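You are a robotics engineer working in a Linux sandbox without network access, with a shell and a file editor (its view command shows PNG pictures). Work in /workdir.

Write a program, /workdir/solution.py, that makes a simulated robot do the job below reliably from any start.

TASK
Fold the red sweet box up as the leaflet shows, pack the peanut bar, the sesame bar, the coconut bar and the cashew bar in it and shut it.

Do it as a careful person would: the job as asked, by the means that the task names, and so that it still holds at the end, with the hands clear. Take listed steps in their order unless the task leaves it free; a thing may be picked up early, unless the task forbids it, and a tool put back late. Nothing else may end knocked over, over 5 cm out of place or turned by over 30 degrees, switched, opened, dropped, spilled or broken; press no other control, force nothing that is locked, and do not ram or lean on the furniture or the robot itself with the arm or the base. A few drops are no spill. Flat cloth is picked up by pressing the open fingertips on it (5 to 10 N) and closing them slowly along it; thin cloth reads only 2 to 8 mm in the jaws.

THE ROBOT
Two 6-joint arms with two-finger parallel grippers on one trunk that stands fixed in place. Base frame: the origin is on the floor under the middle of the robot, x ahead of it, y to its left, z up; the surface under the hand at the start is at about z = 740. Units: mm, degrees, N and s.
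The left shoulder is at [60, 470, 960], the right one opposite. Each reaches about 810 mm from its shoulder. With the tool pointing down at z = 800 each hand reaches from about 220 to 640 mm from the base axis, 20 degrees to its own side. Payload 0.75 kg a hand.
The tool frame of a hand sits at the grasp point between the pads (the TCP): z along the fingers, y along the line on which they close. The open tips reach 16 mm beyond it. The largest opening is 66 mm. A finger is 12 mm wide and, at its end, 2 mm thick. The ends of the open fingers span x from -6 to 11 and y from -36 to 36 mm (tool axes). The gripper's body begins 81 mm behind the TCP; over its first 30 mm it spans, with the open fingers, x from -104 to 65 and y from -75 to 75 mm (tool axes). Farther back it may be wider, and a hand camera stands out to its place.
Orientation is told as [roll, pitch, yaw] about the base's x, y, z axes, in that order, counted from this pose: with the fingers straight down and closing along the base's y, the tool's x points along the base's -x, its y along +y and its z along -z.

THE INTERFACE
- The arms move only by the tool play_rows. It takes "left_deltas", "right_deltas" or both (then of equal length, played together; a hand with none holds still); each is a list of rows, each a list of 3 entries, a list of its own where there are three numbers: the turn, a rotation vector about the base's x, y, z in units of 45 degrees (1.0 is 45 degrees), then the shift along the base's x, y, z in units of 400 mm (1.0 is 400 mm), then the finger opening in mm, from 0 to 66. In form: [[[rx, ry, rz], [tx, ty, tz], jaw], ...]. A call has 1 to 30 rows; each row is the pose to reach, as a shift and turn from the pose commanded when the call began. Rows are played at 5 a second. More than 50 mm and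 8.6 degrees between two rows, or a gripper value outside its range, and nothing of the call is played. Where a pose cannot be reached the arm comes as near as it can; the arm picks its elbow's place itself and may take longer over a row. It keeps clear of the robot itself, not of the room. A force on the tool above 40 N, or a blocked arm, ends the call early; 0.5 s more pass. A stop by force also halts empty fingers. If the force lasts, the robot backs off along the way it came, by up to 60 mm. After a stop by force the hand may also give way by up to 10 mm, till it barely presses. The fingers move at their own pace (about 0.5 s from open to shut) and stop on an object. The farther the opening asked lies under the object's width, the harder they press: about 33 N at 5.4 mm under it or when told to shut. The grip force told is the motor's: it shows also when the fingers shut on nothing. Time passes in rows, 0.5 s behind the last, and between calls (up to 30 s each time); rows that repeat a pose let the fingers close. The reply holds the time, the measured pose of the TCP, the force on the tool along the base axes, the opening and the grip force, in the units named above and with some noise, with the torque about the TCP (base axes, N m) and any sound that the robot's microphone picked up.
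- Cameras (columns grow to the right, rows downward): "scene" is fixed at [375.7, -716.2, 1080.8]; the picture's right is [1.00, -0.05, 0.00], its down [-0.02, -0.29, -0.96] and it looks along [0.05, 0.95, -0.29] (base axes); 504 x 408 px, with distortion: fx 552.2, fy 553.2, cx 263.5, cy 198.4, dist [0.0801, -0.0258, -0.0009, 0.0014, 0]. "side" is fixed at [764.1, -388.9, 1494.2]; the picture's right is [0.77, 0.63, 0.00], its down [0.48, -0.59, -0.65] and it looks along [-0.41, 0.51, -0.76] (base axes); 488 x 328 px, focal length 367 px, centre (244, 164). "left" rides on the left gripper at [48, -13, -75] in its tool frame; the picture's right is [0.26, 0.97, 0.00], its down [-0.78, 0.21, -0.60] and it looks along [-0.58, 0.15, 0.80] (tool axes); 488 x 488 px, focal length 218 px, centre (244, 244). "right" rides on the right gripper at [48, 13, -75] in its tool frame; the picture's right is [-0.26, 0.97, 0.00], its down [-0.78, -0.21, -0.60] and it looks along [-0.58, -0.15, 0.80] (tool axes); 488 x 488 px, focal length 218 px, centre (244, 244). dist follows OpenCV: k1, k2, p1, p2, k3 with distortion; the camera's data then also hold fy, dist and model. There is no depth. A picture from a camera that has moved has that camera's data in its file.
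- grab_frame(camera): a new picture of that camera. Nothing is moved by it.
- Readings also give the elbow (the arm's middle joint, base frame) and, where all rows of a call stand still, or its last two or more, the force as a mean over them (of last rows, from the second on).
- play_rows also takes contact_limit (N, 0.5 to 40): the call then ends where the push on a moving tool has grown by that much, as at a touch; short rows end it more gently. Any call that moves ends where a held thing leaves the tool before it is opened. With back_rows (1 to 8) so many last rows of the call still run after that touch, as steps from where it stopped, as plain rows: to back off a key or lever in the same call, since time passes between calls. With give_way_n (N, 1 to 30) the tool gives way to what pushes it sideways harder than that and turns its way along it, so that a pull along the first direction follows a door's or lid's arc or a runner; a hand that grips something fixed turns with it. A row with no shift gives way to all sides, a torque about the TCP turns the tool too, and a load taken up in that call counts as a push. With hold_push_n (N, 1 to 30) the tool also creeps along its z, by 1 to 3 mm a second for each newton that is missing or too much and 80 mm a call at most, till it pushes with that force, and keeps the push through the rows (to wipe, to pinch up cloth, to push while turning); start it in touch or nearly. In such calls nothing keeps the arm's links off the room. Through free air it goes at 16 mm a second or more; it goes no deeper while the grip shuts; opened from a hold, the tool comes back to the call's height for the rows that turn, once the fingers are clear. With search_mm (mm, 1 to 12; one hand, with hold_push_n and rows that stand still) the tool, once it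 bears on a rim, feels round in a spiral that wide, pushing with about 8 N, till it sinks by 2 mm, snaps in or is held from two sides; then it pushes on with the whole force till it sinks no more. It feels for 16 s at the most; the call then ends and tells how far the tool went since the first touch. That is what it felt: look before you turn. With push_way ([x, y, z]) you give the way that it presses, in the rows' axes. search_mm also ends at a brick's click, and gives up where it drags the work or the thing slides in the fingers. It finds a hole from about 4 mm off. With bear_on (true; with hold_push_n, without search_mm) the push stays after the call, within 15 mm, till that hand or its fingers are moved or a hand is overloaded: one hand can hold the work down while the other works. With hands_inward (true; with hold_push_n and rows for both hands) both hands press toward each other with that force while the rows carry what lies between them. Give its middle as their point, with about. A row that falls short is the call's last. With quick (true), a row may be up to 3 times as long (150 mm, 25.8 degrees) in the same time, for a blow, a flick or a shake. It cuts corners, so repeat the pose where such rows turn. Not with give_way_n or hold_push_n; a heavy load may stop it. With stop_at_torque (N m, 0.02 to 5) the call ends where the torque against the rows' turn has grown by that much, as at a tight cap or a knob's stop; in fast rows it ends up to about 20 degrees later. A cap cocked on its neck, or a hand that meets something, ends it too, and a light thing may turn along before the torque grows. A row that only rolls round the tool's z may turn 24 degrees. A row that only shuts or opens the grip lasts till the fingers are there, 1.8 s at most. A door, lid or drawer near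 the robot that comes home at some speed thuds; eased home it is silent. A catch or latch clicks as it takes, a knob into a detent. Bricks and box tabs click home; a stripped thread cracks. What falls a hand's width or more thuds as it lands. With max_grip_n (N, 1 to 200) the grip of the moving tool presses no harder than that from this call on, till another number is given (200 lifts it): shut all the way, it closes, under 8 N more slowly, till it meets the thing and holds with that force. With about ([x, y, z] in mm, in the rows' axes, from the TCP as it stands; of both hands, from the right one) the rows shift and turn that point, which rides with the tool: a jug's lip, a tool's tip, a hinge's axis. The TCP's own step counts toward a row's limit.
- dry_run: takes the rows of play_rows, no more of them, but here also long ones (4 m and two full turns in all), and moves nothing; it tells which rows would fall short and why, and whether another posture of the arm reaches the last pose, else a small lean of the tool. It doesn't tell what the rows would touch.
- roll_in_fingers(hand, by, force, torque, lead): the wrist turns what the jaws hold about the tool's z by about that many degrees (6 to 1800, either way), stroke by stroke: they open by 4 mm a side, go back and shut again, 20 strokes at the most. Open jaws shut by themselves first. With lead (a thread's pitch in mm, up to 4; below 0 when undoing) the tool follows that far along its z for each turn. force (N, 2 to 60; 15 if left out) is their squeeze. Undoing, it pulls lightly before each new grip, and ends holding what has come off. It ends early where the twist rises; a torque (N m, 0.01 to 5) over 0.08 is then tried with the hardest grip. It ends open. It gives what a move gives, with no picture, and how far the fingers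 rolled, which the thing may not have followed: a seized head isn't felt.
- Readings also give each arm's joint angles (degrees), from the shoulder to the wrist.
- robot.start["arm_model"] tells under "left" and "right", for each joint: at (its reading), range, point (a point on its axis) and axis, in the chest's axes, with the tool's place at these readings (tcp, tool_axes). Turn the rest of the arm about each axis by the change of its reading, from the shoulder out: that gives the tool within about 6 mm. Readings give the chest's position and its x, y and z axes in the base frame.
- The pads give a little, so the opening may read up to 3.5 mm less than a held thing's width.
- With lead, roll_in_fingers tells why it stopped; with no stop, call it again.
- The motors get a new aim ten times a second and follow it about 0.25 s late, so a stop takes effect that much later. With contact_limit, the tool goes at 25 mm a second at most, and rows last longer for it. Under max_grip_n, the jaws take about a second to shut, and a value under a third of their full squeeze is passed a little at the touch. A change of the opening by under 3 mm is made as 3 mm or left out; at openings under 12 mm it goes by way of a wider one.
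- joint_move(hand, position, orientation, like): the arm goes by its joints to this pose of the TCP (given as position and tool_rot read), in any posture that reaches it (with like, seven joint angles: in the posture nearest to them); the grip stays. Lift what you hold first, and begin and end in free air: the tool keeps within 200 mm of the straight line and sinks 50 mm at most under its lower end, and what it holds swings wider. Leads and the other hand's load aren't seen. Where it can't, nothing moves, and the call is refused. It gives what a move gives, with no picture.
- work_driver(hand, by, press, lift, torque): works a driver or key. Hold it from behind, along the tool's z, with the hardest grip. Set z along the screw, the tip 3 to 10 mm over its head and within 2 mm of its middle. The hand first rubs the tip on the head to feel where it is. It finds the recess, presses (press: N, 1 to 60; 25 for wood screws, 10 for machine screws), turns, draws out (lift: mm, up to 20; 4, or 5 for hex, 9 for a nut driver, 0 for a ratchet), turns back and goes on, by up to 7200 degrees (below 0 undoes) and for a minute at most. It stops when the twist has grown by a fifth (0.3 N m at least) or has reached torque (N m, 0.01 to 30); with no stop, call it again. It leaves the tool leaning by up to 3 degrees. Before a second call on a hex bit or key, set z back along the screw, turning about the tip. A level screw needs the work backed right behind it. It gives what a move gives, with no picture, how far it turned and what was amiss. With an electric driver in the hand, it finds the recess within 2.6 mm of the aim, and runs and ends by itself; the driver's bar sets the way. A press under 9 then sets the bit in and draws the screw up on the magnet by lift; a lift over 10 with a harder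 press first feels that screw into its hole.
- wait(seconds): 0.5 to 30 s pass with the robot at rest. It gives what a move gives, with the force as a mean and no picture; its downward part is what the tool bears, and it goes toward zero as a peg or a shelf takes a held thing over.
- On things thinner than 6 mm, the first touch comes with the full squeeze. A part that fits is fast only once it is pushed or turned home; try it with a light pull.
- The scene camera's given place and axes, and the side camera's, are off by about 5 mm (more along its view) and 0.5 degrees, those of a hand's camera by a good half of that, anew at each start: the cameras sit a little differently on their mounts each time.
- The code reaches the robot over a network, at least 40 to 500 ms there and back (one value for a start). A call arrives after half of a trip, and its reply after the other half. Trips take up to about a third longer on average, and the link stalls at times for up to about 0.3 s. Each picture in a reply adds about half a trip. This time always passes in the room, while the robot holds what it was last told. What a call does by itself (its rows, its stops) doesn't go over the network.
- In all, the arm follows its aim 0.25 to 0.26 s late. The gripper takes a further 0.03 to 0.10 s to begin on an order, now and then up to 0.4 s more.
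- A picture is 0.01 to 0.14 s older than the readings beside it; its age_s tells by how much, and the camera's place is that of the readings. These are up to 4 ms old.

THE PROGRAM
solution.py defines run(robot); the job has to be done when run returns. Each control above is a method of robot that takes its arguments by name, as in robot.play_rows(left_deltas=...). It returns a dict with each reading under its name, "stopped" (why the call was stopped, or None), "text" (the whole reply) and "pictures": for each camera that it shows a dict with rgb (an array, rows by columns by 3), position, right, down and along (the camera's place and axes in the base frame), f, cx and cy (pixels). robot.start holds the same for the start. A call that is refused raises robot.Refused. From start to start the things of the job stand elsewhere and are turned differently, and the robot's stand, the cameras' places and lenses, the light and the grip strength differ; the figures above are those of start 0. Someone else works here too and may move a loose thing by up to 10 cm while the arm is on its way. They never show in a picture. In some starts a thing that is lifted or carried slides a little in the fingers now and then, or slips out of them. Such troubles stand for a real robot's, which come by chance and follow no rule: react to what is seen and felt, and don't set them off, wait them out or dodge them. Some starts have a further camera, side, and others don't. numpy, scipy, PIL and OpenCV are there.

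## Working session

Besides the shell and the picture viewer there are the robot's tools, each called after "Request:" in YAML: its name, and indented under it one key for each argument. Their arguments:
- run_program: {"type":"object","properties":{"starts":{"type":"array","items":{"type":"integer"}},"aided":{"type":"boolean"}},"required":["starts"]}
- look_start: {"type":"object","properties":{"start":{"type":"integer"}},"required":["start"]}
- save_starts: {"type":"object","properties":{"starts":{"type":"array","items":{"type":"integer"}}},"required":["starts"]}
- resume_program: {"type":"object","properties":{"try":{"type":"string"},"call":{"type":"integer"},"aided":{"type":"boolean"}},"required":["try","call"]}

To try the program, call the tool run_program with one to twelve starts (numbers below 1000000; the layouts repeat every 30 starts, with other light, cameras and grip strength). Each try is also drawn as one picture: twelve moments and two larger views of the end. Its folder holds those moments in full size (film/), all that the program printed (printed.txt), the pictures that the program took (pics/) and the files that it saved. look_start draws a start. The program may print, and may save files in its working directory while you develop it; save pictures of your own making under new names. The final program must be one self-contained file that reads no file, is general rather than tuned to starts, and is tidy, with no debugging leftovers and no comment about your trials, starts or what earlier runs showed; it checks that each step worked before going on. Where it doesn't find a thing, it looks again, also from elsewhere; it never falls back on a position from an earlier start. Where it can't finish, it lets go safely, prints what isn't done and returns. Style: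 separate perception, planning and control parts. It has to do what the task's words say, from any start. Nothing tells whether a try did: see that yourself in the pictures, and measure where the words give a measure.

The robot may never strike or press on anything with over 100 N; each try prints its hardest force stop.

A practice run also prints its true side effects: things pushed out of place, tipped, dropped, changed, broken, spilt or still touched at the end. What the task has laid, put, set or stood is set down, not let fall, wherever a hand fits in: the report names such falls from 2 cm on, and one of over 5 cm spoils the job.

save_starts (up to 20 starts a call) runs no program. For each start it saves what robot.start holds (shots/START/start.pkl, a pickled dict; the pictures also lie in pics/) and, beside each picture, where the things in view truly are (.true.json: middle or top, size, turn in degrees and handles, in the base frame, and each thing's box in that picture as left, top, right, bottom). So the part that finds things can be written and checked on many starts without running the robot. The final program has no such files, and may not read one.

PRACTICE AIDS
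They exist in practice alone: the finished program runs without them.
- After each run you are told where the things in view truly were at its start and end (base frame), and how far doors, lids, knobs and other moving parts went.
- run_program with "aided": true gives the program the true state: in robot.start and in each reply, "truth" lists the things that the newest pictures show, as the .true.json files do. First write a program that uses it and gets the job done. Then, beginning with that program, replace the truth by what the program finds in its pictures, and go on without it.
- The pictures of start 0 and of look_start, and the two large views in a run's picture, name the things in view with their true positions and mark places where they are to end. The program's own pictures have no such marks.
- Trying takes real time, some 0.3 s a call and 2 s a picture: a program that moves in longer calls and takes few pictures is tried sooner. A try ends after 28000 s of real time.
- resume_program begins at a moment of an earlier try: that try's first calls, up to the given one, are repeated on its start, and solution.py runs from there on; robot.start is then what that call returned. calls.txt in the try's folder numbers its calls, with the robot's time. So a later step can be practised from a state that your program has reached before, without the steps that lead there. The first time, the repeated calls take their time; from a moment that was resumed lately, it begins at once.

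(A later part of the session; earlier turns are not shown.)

View /workdir/tmp/a.png

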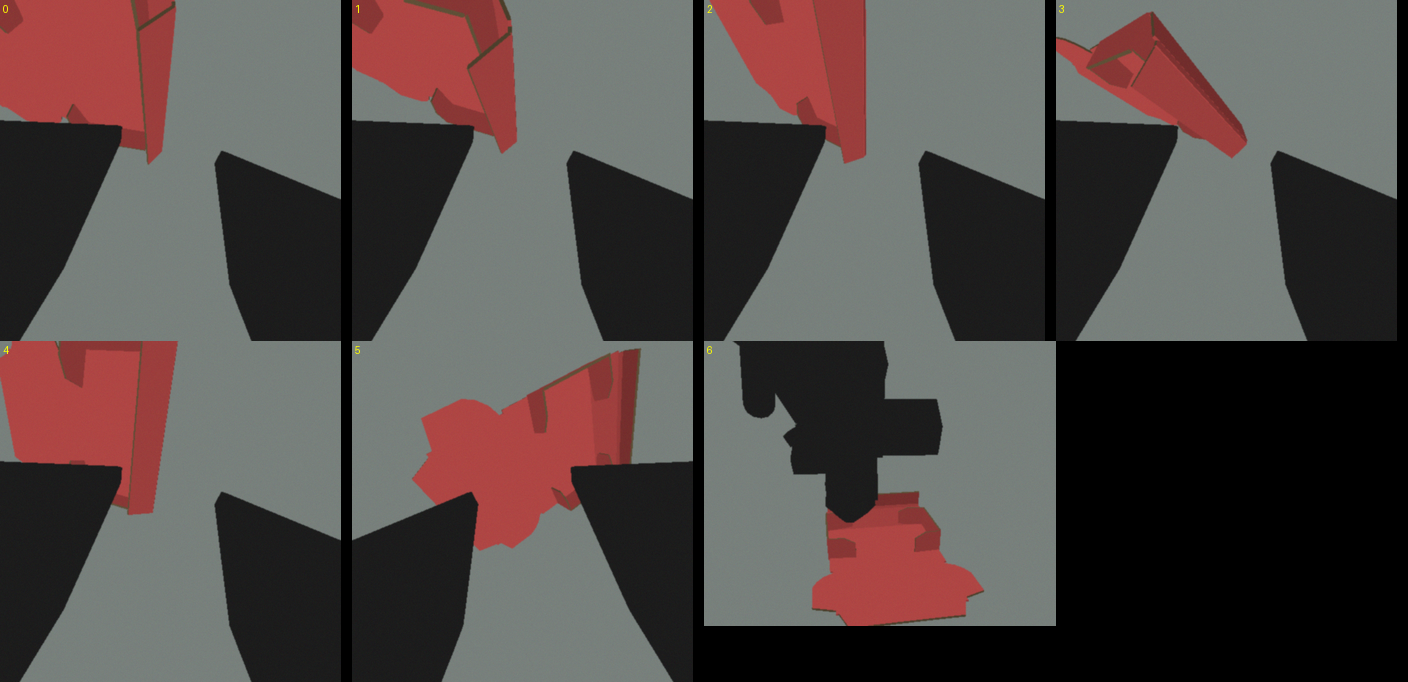

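```bash
cd /workdir; for r in 03[2-9] 04[0-6]; do cat runs/${r}_start2/out.txt; done 2>/dev/null | grep '!call' | sed -E 's/!call [0-9]+//; s/[0-9]+(\.[0-9]+)?/N/g' | cut -c1-260 | sort | uniq -c | sort -rn | head -20; grep -n "click" -i runs/04[12]_start2/out.txt | cut -c1-250; grep -v 'held thing' runs/042_start2/out.txt | head -14 | cut -c1-250;  grep -v 'held thing' runs/041_start2/out.txt | cut -c1-250 | head -24
```

```text
     14    stopped stopped in row N (left hand): the held thing left the tool; the commanded pose is now the measured one ['stopped in row N (left hand): the held thing left the tool; the commanded pose is now the measured one']
      5    stopped stopped in row N (right hand): the held thing left the tool; the commanded pose is now the measured one ['stopped in row N (right hand): the held thing left the tool; the commanded pose is now the measured one']
      5    stopped stopped in row N (right hand): the force on the tool passed its limit at N N (the readings are from after the stop); the commanded pose is now the measured one ['stopped in row N (right hand): the force on the tool passed its limit at N N (the readi
      3    stopped None ['heard: click, click']
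      2    stopped stopped in row N (left hand): the force on the tool passed its limit at N N (the readings are from after the stop); the commanded pose is now the measured one ['stopped in row N (left hand): the force on the tool passed its limit at N N (the reading
      1    stopped None ['right hand out of reach, approached as far as the arm can: row N (row N: the arm would meet the other arm; short by N mm and N degrees)']
runs/041_start2/out.txt:21:  !call 261 stopped None ['heard: click, click']
runs/041_start2/out.txt:28:    roll(S,h); click(S,h); checkpoint(rig,'locked')
runs/041_start2/out.txt:30:  File "solution.py", line 1240, in click
runs/042_start2/out.txt:2:  !call 261 stopped None ['heard: click, click']
251 look ('right', 'side') 192 [388.4  45.4 -81. ] front:90.6 top:60.1 inner:119.3 ls:87.5 lfe:90.0 lbe:79.0 rfe:90.0 rbe:79.8 box[391  45 741] y-82
  !call 261 stopped None ['heard: click, click']
265 F21  l[-63.8  44.9  16.5] e[-0.1  0.6 -5. ] f[ 0  0 17] g9 r[-53.1 -58.4  43.8] e[ 2.4 -0.4 -4.7] f[10 -5 25] g0 front:89.7 top:87.0 inner:93.7 ls:88.8 lfe:89.5 lbe:79.0 rs:88.8 rfe:89.5 rbe:79.7 box[391  45 742] y-82
271 look ('left', 'right', 'side') 468 [387.4  45.4 -81.2] front:89.3 top:85.8 inner:93.2 ls:89.0 lbe:79.0 rs:89.0 rfe:89.5 rbe:79.7 box[391  46 741] y-81
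CHECKPOINT locked 271
279 tilted  l[-62.7  -2.7  19.7] e[-1.  -2.7 -2.7] f[12  6 -6] g9 r[232.1 -75.  152.8] e[-4.6 -0.4  2.8] f[0 1 0] g66 front:89.4 top:85.6 inner:95.0 ls:89.0 lbe:79.0 rs:89.0 rfe:89.5 rbe:79.7 box[388  47 748] y-81 TILT6
286 under  l[-62.3  -3.4  21.2] e[-0.6 -3.4 -1.2] f[ 5  2 -4] g9 r[239.3  -0.8  14.6] e[-0.7 -0.8 -1.4] f[-1  9 -8] g66 front:89.4 top:85.6 inner:95.0 ls:89.0 lfe:89.5 rs:89.0 rfe:89.5 box[387  46 750] y-81 TILT6
292 pressed  r[239.7  -1.4  15.8] e[-0.3 -1.4 -0.2] f[-1  6 -6] g66 front:89.3 top:83.9 inner:95.1 back:4.3 lid:3.5 ls:88.9 lfe:89.5 lbe:78.9 rbe:79.7 box[388  47 741] y-81
295 lifted  r[206.    0.7  92.1] e[ 3.4  0.7 -1.7] f[ 0  1 -8] g45 front:89.3 top:83.9 inner:95.1 back:22.2 lid:13.1 flap:1.4 ls:88.8 lbe:79.2 rs:88.9 rbe:79.7 box[388  47 741] y-81
296 pinched  r[204.5   0.8  94. ] e[ 3.   0.8 -0.9] f[0 1 2] g2 front:89.3 top:83.9 inner:95.1 back:23.7 lid:11.9 flap:-0.9 ls:88.5 lbe:79.3 rs:88.7 rbe:80.0 box[388  47 741] y-81
299 held  r[ 74.2   1.7 167.7] e[ 5.5  1.7 -1.1] f[10 -9  0] g2 front:89.3 top:83.8 inner:95.1 back:60.3 lid:33.4 flap:-3.7 ls:88.5 lbe:86.5 rs:88.5 rbe:86.6 box[389  46 741] y-81
303 look ('right', 'side') 237 [385.6  46.2 -81. ] front:89.3 top:83.8 inner:95.1 back:29.3 flap:-0.6 ls:88.5 lbe:81.2 rs:88.5 rfe:89.5 rbe:81.3 box[389  46 741] y-81
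CHECKPOINT back 303
left
211 gap  l[-62.5  39.   28. ] e[ 3.5 -1.  -0.4] f[-2  1  3] g37 front:89.3 top:20.3 inner:46.9 ls:80.8 lfe:90.3 lbe:79.0 rfe:90.6 rbe:79.8 box[393  45 741] y-81
225 130 F[-1.7 -0.  -5.3]  l[-65.4  45.1  27.5] e[0.4 5.1 1.9] f[-6 -6  7] g27 front:87.5 top:36.2 inner:89.8 ls:82.4 lfe:89.1 lbe:79.0 rfe:89.1 rbe:79.8 box[393  45 741] y-81
   ? call 230  left {'hand': 0}
   ? call 231  left {'hand': 0}
   ? call 232  right {'hand': -2}
   ? call 233  left {'hand': -1}
   ? call 234  left {'hand': 0}
   ? call 235  left {'hand': 0}
236 160 F[-3.4  0.   3.5]  l[-66.4  40.   19.2] e[-1.8  0.  -2.4] f[18 10 -7] g18 front:90.3 top:44.6 inner:121.9 ls:86.9 lfe:89.7 lbe:79.0 rfe:89.7 rbe:79.8 box[392  45 741] y-81
   ? call 237  left {'hand': 0}
   ? call 238  left {'hand': 0}
   ? call 239  left {'hand': 0}
   ? call 240  left {'hand': 0}
247 shut  l[-63.1  39.3  21.5] e[ 1.  -0.7 -0.1] f[16  3 -8] g9 front:90.7 top:54.4 inner:122.3 ls:87.3 lfe:89.9 lbe:79.0 rfe:89.9 rbe:79.8 box[391  45 742] y-81
CHECKPOINT shut 247
251 look ('right', 'side') 195 [388.2  45.3 -81. ] front:90.6 top:60.0 inner:119.3 ls:87.5 lfe:90.0 lbe:79.0 rfe:90.0 rbe:79.8 box[391  45 741] y-82
257 F4  l[-63.7  45.1  20.5] e[ 0.1  0.6 -1. ] f[-5 -2 16] g8 r[-55.4 -58.2  47. ] e[ 0.1 -0.2 -1.5] f[ 2 -2 10] g0 front:90.6 top:60.6 inner:118.8 ls:87.6 lfe:90.0 lbe:79.0 rs:87.6 rfe:90.0 rbe:79.8 box[391  45 742] y-82
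260 F10  l[-63.9  45.   20.5] e[-0.1  0.5 -1. ] f[-4 -2 14] g8 r[-55.6 -58.   46.7] e[-0.1  0.  -1.8] f[-1  0 16] g0 front:90.5 top:62.3 inner:117.2 ls:87.6 lfe:89.9 lbe:79.0 rs:87.6 rfe:89.9 rbe:79.8 box[391  45 742] y-82
  !call 261 stopped None ['heard: click, click']
263 F16  l[-64.1  45.1  18.2] e[-0.3  0.7 -3.3] f[-2 -1 18] g9 r[-55.  -58.2  44.6] e[ 0.5 -0.2 -3.9] f[ 3 -2 20] g0 front:89.8 top:80.9 inner:99.6 ls:88.6 lfe:89.6 lbe:79.0 rs:88.6 rfe:89.6 rbe:79.7 box[391  45 742] y-82
Traceback (most recent call last):
  File "solution.py", line 1282, in run
    try: experiment(rig)
         ~~~~~~~~~~^^^^^
```

```bash
cd /workdir; grep -v 'held thing' runs/032_start2/out.txt | cut -c1-200 | head -32; grep -v 'held thing' runs/034_start2/out.txt | cut -c1-200 | sed -E 's/ (ls|rs|lfe|rfe|lbe|rbe):[0-9.]+//g' | head -30; grep -v 'held thing' runs/044_start2/out.txt | cut -c1-200 | sed -E 's/ (ls|rs|lfe|rfe|lbe|rbe|front|top|inner):[0-9.]+//g' | sed -n 1,40p
```

```text
17 look ('left', 'right') 246 [377.8 -24.7  -1.4]  box[381 -24 742] y-1
27 look ('left', 'right') 220 [378.8 -24.4  -1.3]  box[381 -24 742] y-1
32 squeezed  l[  0.8 142.5   3.6] e[ 0.8 -0.   2.8] f[-8 24  5] g66 r[  -0.  -141.3    3.2] e[-0.   1.2  2.4] f[ -8 -22   5] g66 ls:2.8 rs:3.0 box[381 -23 741] y-1
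   ? call 33  left {'hand': -2} right {'hand': -2}
33 lifted  l[ -2.9 139.7  17. ] e[-2.9  1.1 -1.2] f[-8 24  3] g66 r[  -2.4 -138.7   16.4] e[-2.4 -0.  -1.7] f[ -8 -23   3] g66 ls:21.6 rs:20.6 box[378 -23 742] y-1
34 held  l[ -2.8 139.5  17.1] e[-2.8  0.8 -1.1] f[-6 20  4] g66 r[  -2.2 -138.4   16.6] e[-2.2  0.3 -1.5] f[ -5 -18   4] g66 ls:21.6 rs:22.2 box[378 -23 741] y-1
38 look ('left', 'right', 'side') 463 [376.  -25.3  -0.9] ls:8.1 rs:8.8 box[378 -25 742] y-1
47 top  l[-2.5 80.2 19.8] e[-2.5  1.6 -1.5] f[-13  18  18] g65 ls:143.1 lfe:-15.4 lbe:-15.3 rs:8.8 box[379 -25 741] y-1
48 held  l[-2.1 78.4 17.5] e[-2.1 -0.2 -3.8] f[-6 12 12] g66 ls:149.4 lfe:-40.5 lbe:-40.5 rs:8.8 box[379 -25 741] y-1
52 look ('left', 'side') 432 [376.2 -26.1  -0.9] ls:88.1 lfe:-19.0 lbe:-19.0 rs:8.8 box[379 -25 741] y-1
61 top  r[ -2.2 -80.3  22.4] e[-2.2 -1.7  1.1] f[-10 -14  15] g65 ls:88.0 lfe:-19.0 lbe:-19.0 rs:141.0 rfe:-10.8 rbe:-10.8 box[378 -27 741] y-1
62 held  r[ -2.  -78.6  20.4] e[-2.   0.  -0.9] f[-5 -8 11] g66 ls:88.0 lfe:-19.0 lbe:-19.0 rs:146.3 rfe:-27.9 rbe:-27.9 box[378 -27 741] y-1
66 look ('right', 'side') 446 [375.7 -27.2  -1.1] ls:88.0 lfe:-19.0 lbe:-19.0 rs:86.2 rfe:-12.5 rbe:-12.5 box[378 -27 741] y-1
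CHECKPOINT sides 67
   ? call 77  left {'hand': -22}
79 held  l[-39.   81.7  23.2] e[-2.9  1.7 -0.6] f[ 3 -3 -4] g2 ls:89.5 lfe:135.5 lbe:-19.0 rs:86.1 rfe:-12.5 rbe:-12.5 box[378 -26 741] y-1
   ? call 80  left {'hand': -22}
82 look ('left',) 82 [373.9 -28.1  -1.1] ls:88.3 lfe:79.8 lbe:-19.0 rs:86.1 rfe:-12.5 rbe:-12.5 box[378 -26 741] y-1
   ? call 83  left {'left back ear': 0}
   ? call 86  left {'hand': -23}
88 held  l[38.6 81.  23. ] e[ 2.4  1.  -0.6] f[ 4 -2 -6] g2 ls:89.6 lfe:79.8 lbe:134.7 rs:86.1 rfe:-12.5 rbe:-12.5 box[379 -26 741] y-2
   ? call 89  left {'hand': -22}
   ? call 90  left {'hand': -9}
91 look ('left',) 138 [376.7 -27.6  -1.5] ls:88.2 lfe:79.8 lbe:79.2 rs:86.1 rfe:-12.5 rbe:-12.5 box[380 -26 741] y-2
   ? call 92  right {'hand': -10}
   ? call 93  right {'hand': -10}
   ? call 104  right {'hand': -16}
106 held  r[-39.1 -80.8  22.2] e[-2.9 -0.1 -2.2] f[-1  0  8] g3 ls:88.2 lfe:79.8 lbe:79.2 rs:93.0 rfe:135.2 rbe:-12.5 box[379 -29 741] y-2
   ? call 107  right {'hand': -17}
109 look ('right',) 81 [375.1 -28.1  -1.4] ls:88.2 lfe:79.8 lbe:79.2 rs:86.4 rfe:79.5 rbe:-12.5 box[379 -29 741] y-2
   ? call 115  right {'hand': -18}
117 held  r[ 36.  -82.3  23.2] e[-0.2 -1.6 -1.2] f[ 6  5 -7] g2 ls:88.2 lfe:79.7 lbe:79.2 rs:86.0 rfe:79.5 rbe:135.8 box[379 -29 741] y-2
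143 tipped  r[  -0.7 -102.1   65.6] e[-0.4  0.6 -0.8] f[18 -9  0] g2 front:34.1 box[391  56 777] y-80 TILT34
150 look ('left', 'right', 'side') 388 [392.8  48.5 -80.7] front:16.9 top:1.1 inner:0.7 box[395  48 743] y-80 TILT1
CHECKPOINT pitched 150
162 pinched  l[-102.4   -0.3   43.9] e[ 0.1 -0.3 -0.3] f[ 0 -2  0] g4 front:24.5 top:4.3 inner:3.6 back:7.5 box[395  48 750] y-80 TILT7
164 25,25  l[-111.2   -3.5   24.6] e[ 1.6 -3.5 -5.3] f[10  2  2] g3 front:17.5 top:10.8 inner:13.4 back:2.1 box[392  51 744] y-80 TILT2
166 4,48  l[-115.7   -5.1    8.3] e[ 1.1 -5.1 -4.9] f[ 4 -4  6] g3 front:5.1 top:12.1 inner:28.3 box[391  52 741] y-80
168 2,80  top:9.0 inner:69.0 box[391  52 741] y-80
170 2,124  top:39.4 inner:85.8 box[391  52 741] y-80
171 held  top:39.4 inner:86.5 box[391  52 741] y-80
173 held  l[-91.4   5.1  42.7] e[-2.7  5.1 -3.1] f[-18  -6   3] g2 front:47.6 top:25.7 inner:49.5 back:0.8 box[397  50 742] y-81 TILT1
177 look ('left', 'side') 308 [394.7  47.3 -81.3] front:24.0 top:20.4 inner:46.9 box[397  50 741] y-81
CHECKPOINT creased 178
186 f45 F4.8  l[-87.1  -0.5  20.4] e[-1.4 -0.5 -2.1] f[ -1   2 -12] g66 front:42.5 top:20.4 inner:46.9 box[395  49 741] y-82
188 f60 F9.2  l[-80.2   0.   25.8] e[-0.8  0.  -1.9] f[-7  0 -9] g66 front:58.3 top:20.4 inner:46.9 box[395  49 741] y-82
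189 f75 F10.5  l[-72.5  -0.4  29.5] e[-0.4 -0.4 -1.7] f[ -5   2 -10] g66 front:75.3 top:20.4 inner:46.9 box[395  49 741] y-82
190 f87 F10.7  l[-64.5  -0.7  30.8] e[ 1.3 -0.7 -1.7] f[-14  -4   5] g66 front:90.9 top:20.4 inner:46.9 box[395  49 741] y-82
191 held  l[-63.8  -0.6  31. ] e[ 1.9 -0.6 -1.5] f[-12  -2   5] g66 front:91.9 top:20.4 inner:46.9 box[395  48 741] y-81
199 look ('left', 'side') 338 [392.6  47.  -81.5] front:52.6 top:20.3 inner:46.9 box[395  48 741] y-81
CHECKPOINT frontup 200
209 f65 F2.6  l[-74.8   0.4  23.5] e[ 0.6  0.4 -1.9] f[0 2 2] g66 front:61.0 top:20.3 inner:46.9 box[393  45 741] y-81
210 f78 F3.6  l[-69.6   0.2  25.8] e[ 0.1  0.2 -1.9] f[-1  2  3] g66 front:74.4 top:20.3 inner:46.9 box[393  45 741] y-81
211 f86 F4.1  l[-65.2   0.2  26.9] e[ 0.8  0.2 -1.6] f[-1  1  4] g66 front:84.2 top:20.3 inner:46.9 box[393  45 741] y-81
212 gap  l[-63.1  -2.3  27. ] e[ 2.9 -2.3 -1.4] f[0 0 4] g37 front:88.3 top:20.2 inner:46.9 box[393  45 741] y-81
215 75 F[-1.7 -0.  -0. ]  l[-64.5  -0.7  28.6] e[ 1.5 -0.7  0.2] f[-1  0 -7] g35 front:86.9 top:22.7 inner:53.7 box[393  45 741] y-81
216 92 F[-2.9 -0.  -1.8]  l[-65.1   1.7  29.6] e[0.8 1.7 1.2] f[ 0 -1 -3] g32 front:85.8 top:26.9 inner:63.4 box[393  45 741] y-81
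217 104 F[-2.6 -0.  -4.4]  l[-67.    2.   29.8] e[-1.   2.   1.4] f[-1 -1 -2] g30 front:83.2 top:30.2 inner:72.6 box[393  45 741] y-81
218 116 F[-2.5 -0.  -6. ]  l[-65.9   2.5  29.1] e[0.1 2.5 0.6] f[-5 -6  9] g26 front:84.7 top:32.2 inner:84.0 box[393  45 741] y-81
221 130 F[-2.9 -0.  -7. ]  l[-65.2   2.2  28.9] e[0.8 2.2 0.5] f[ 6  1 -1] g25 front:86.2 top:33.8 inner:94.2 box[393  45 741] y-81
224 145 F[-2.2 -0.  -7. ]  l[-64.7   1.5  26.1] e[ 0.7  1.5 -2.4] f[-2 -3  8] g21 front:88.9 top:36.7 inner:111.0 box[393  45 741] y-81
   ? call 225  left {'hand': 0}
276 gripped  l[-64.5  44.3  68.9] e[-0.7 -0.7 -2.7] f[ 0  0 -1] g30 r[325.6 -64.7   3.3] e[-0.7 -0.1 -0.7] f[ 1 -2  3] g34 box[391  46 
grip 4.8
282 down  l[-64.2  44.7  69.3] e[-0.4 -0.4 -2.2] f[ 0  0 -1] g30 r[356.9 113.4   2.7] e[-0.1 -0.9 -1.3] f[-1  7  5] g34 box[39
cashew (553.5, -292.0, 40.0)
290 gripped  l[-64.1  44.7  69.7] e[-0.3 -0.3 -1.8] f[0 0 0] g30 r[ 286.7 -154.7    5.7] e[-1.3  0.1  1.7] f[-1  2  0] g34 box[391  46 
grip 5.5
   ? call 292  right {'stand': -3}
   ? call 293  right {'stand': -3}
   ? call 294  right {'stand': -3}
   ? call 295  right {'stand': -3}
   ? call 296  right {'stand': -6}
296 down  l[-64.1  44.7  69.9] e[-0.3 -0.3 -1.6] f[0 0 0] g30 r[ 332.1 -184.7    3.4] e[ 1.2  0.6 -0.6] f[ 0  0 10] g34 box[39
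   ? call 297  right {'stand': -6}
coconut (255.5, -311.0, 60.0)
CHECKPOINT parked 299
307 look ('right', 'scene') 383 [400.7   1.6 -82.7] box[404   2 742] y-83
321 pinched  r[204.3 -36.5  90.8] e[ 0.9 -1.5 -1.7] f[0 1 4] g2 back:22.3 lid:12.6 flap:1.6 box[404   2 741] y-83
323 38,16  r[174.9 -35.4 126.1] e[ 4.2 -0.4 -2.9] f[ -1   0 -11] g2 back:35.0 lid:17.4 flap:-2.9 box[405   2 741] y-83
325 54,19  r[133.5 -34.6 154.5] e[ 7.3  0.4 -1. ] f[  4 -12  -5] g2 back:55.3 lid:13.8 flap:-5.8 box[405   1 741] y-83
327 72,20  r[ 81.5 -34.  169.1] e[7.4 1.  1.6] f[  9 -13  -6] g2 back:75.3 lid:12.2 flap:-8.3 box[405   1 741] y-83
329 86,19  r[ 41.1 -34.  168.9] e[5.  1.  3.1] f[ 14 -15  -6] g2 back:90.0 lid:11.1 flap:-10.6 box[405   1 741] y-82
335 look ('right', 'side', 'scene') 542 [404.2   0.9 -82.6] back:47.1 lid:6.1 flap:1.4 box[406   1 741] y-82
CHECKPOINT back 335
left
340 pinched  r[141.2 119.1  99.2] e[ 0.  -0.9 -2.3] f[-1 11  1] g2 back:46.3 lid:6.4 flap:1.4 box[406   1 741] y-82
344 held  r[121.7  87.  114.4] e[-3.2  0.6  1. ] f[-5 12 -6] g2 back:50.7 lid:3.0 flap:-6.3 lw:114.7 box[406   0 741] y-82
349 look ('right', 'side', 'scene') 459 [403.6   2.3 -82. ] back:46.8 lid:3.1 flap:-1.4 lw:67.0 box[406   0 741] y-82
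   ? call 350  right {'lid': 0, 'flap': 0}
353 at 97  r[129.8  98.5 104.5] e[ 2.3  2.5 -2.4] f[-3 18 -6] g30 back:46.8 lid:5.7 flap:-0.8 lw:81.1 box[406   0 741] y-82
354 at 127  r[133.   91.3 103.6] e[ 3.   5.7 -1.2] f[-4 21 -7] g21 back:46.3 lid:4.7 flap:-0.8 lw:109.6 box[406   0 741] y-82
355 at 143  r[136.2  87.3 103.2] e[3.2 6.  0.9] f[-3 20 -7] g16 back:44.9 lid:4.6 flap:-0.7 lw:120.2 box[406   0 741] y-82
356 held  r[136.4  86.3 104.1] e[3.5 5.  1.8] f[-3 14  0] g17 back:45.1 lid:4.6 flap:-0.7 lw:119.1 box[406   0 741] y-82
358 held  r[136.4  86.3 104.1] e[3.5 5.  1.8] f[-3 14  0] g17 back:45.1 lid:4.6 flap:-0.7 lw:119.1 box[406   0 741] y-82
362 look ('right', 'side', 'scene') 444 [403.4   0.9 -82.3] back:45.8 lid:3.7 flap:-0.7 lw:70.0 box[406   0 741] y-82
right
367 pinched  r[ 147.5 -118.8   97.6] e[1.  1.2 0.4] f[-5 11 -3] g2 back:46.2 lid:4.5 flap:-0.6 box[406   0 741] y-82
371 held  r[136.5 -87.7 107.3] e[ 5.4 -1.3 -2.9] f[ 1 -4  1] g2 back:43.4 lid:6.1 flap:-9.0 rw:117.1 box[406  -1 741] y-82
376 look ('right', 'side', 'scene') 407 [404.8  -0.3 -81.5] back:46.5 lid:2.8 flap:-1.5 rw:68.6 box[407  -1 741] y-82
382 at 99  r[ 125.8 -101.6  105.1] e[-1.9 -6.2 -1.6] f[ 3 -9  5] g30 back:48.6 lid:6.6 flap:-0.9 rw:89.9 box[407  -1 741] y-82
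383 at 129  r[127.1 -92.6 101.6] e[-3.5 -7.5 -2.7] f[  3 -11   3] g21 back:45.7 lid:6.4 flap:-0.9 rw:120.7 box[407  -1 741] y-82
```

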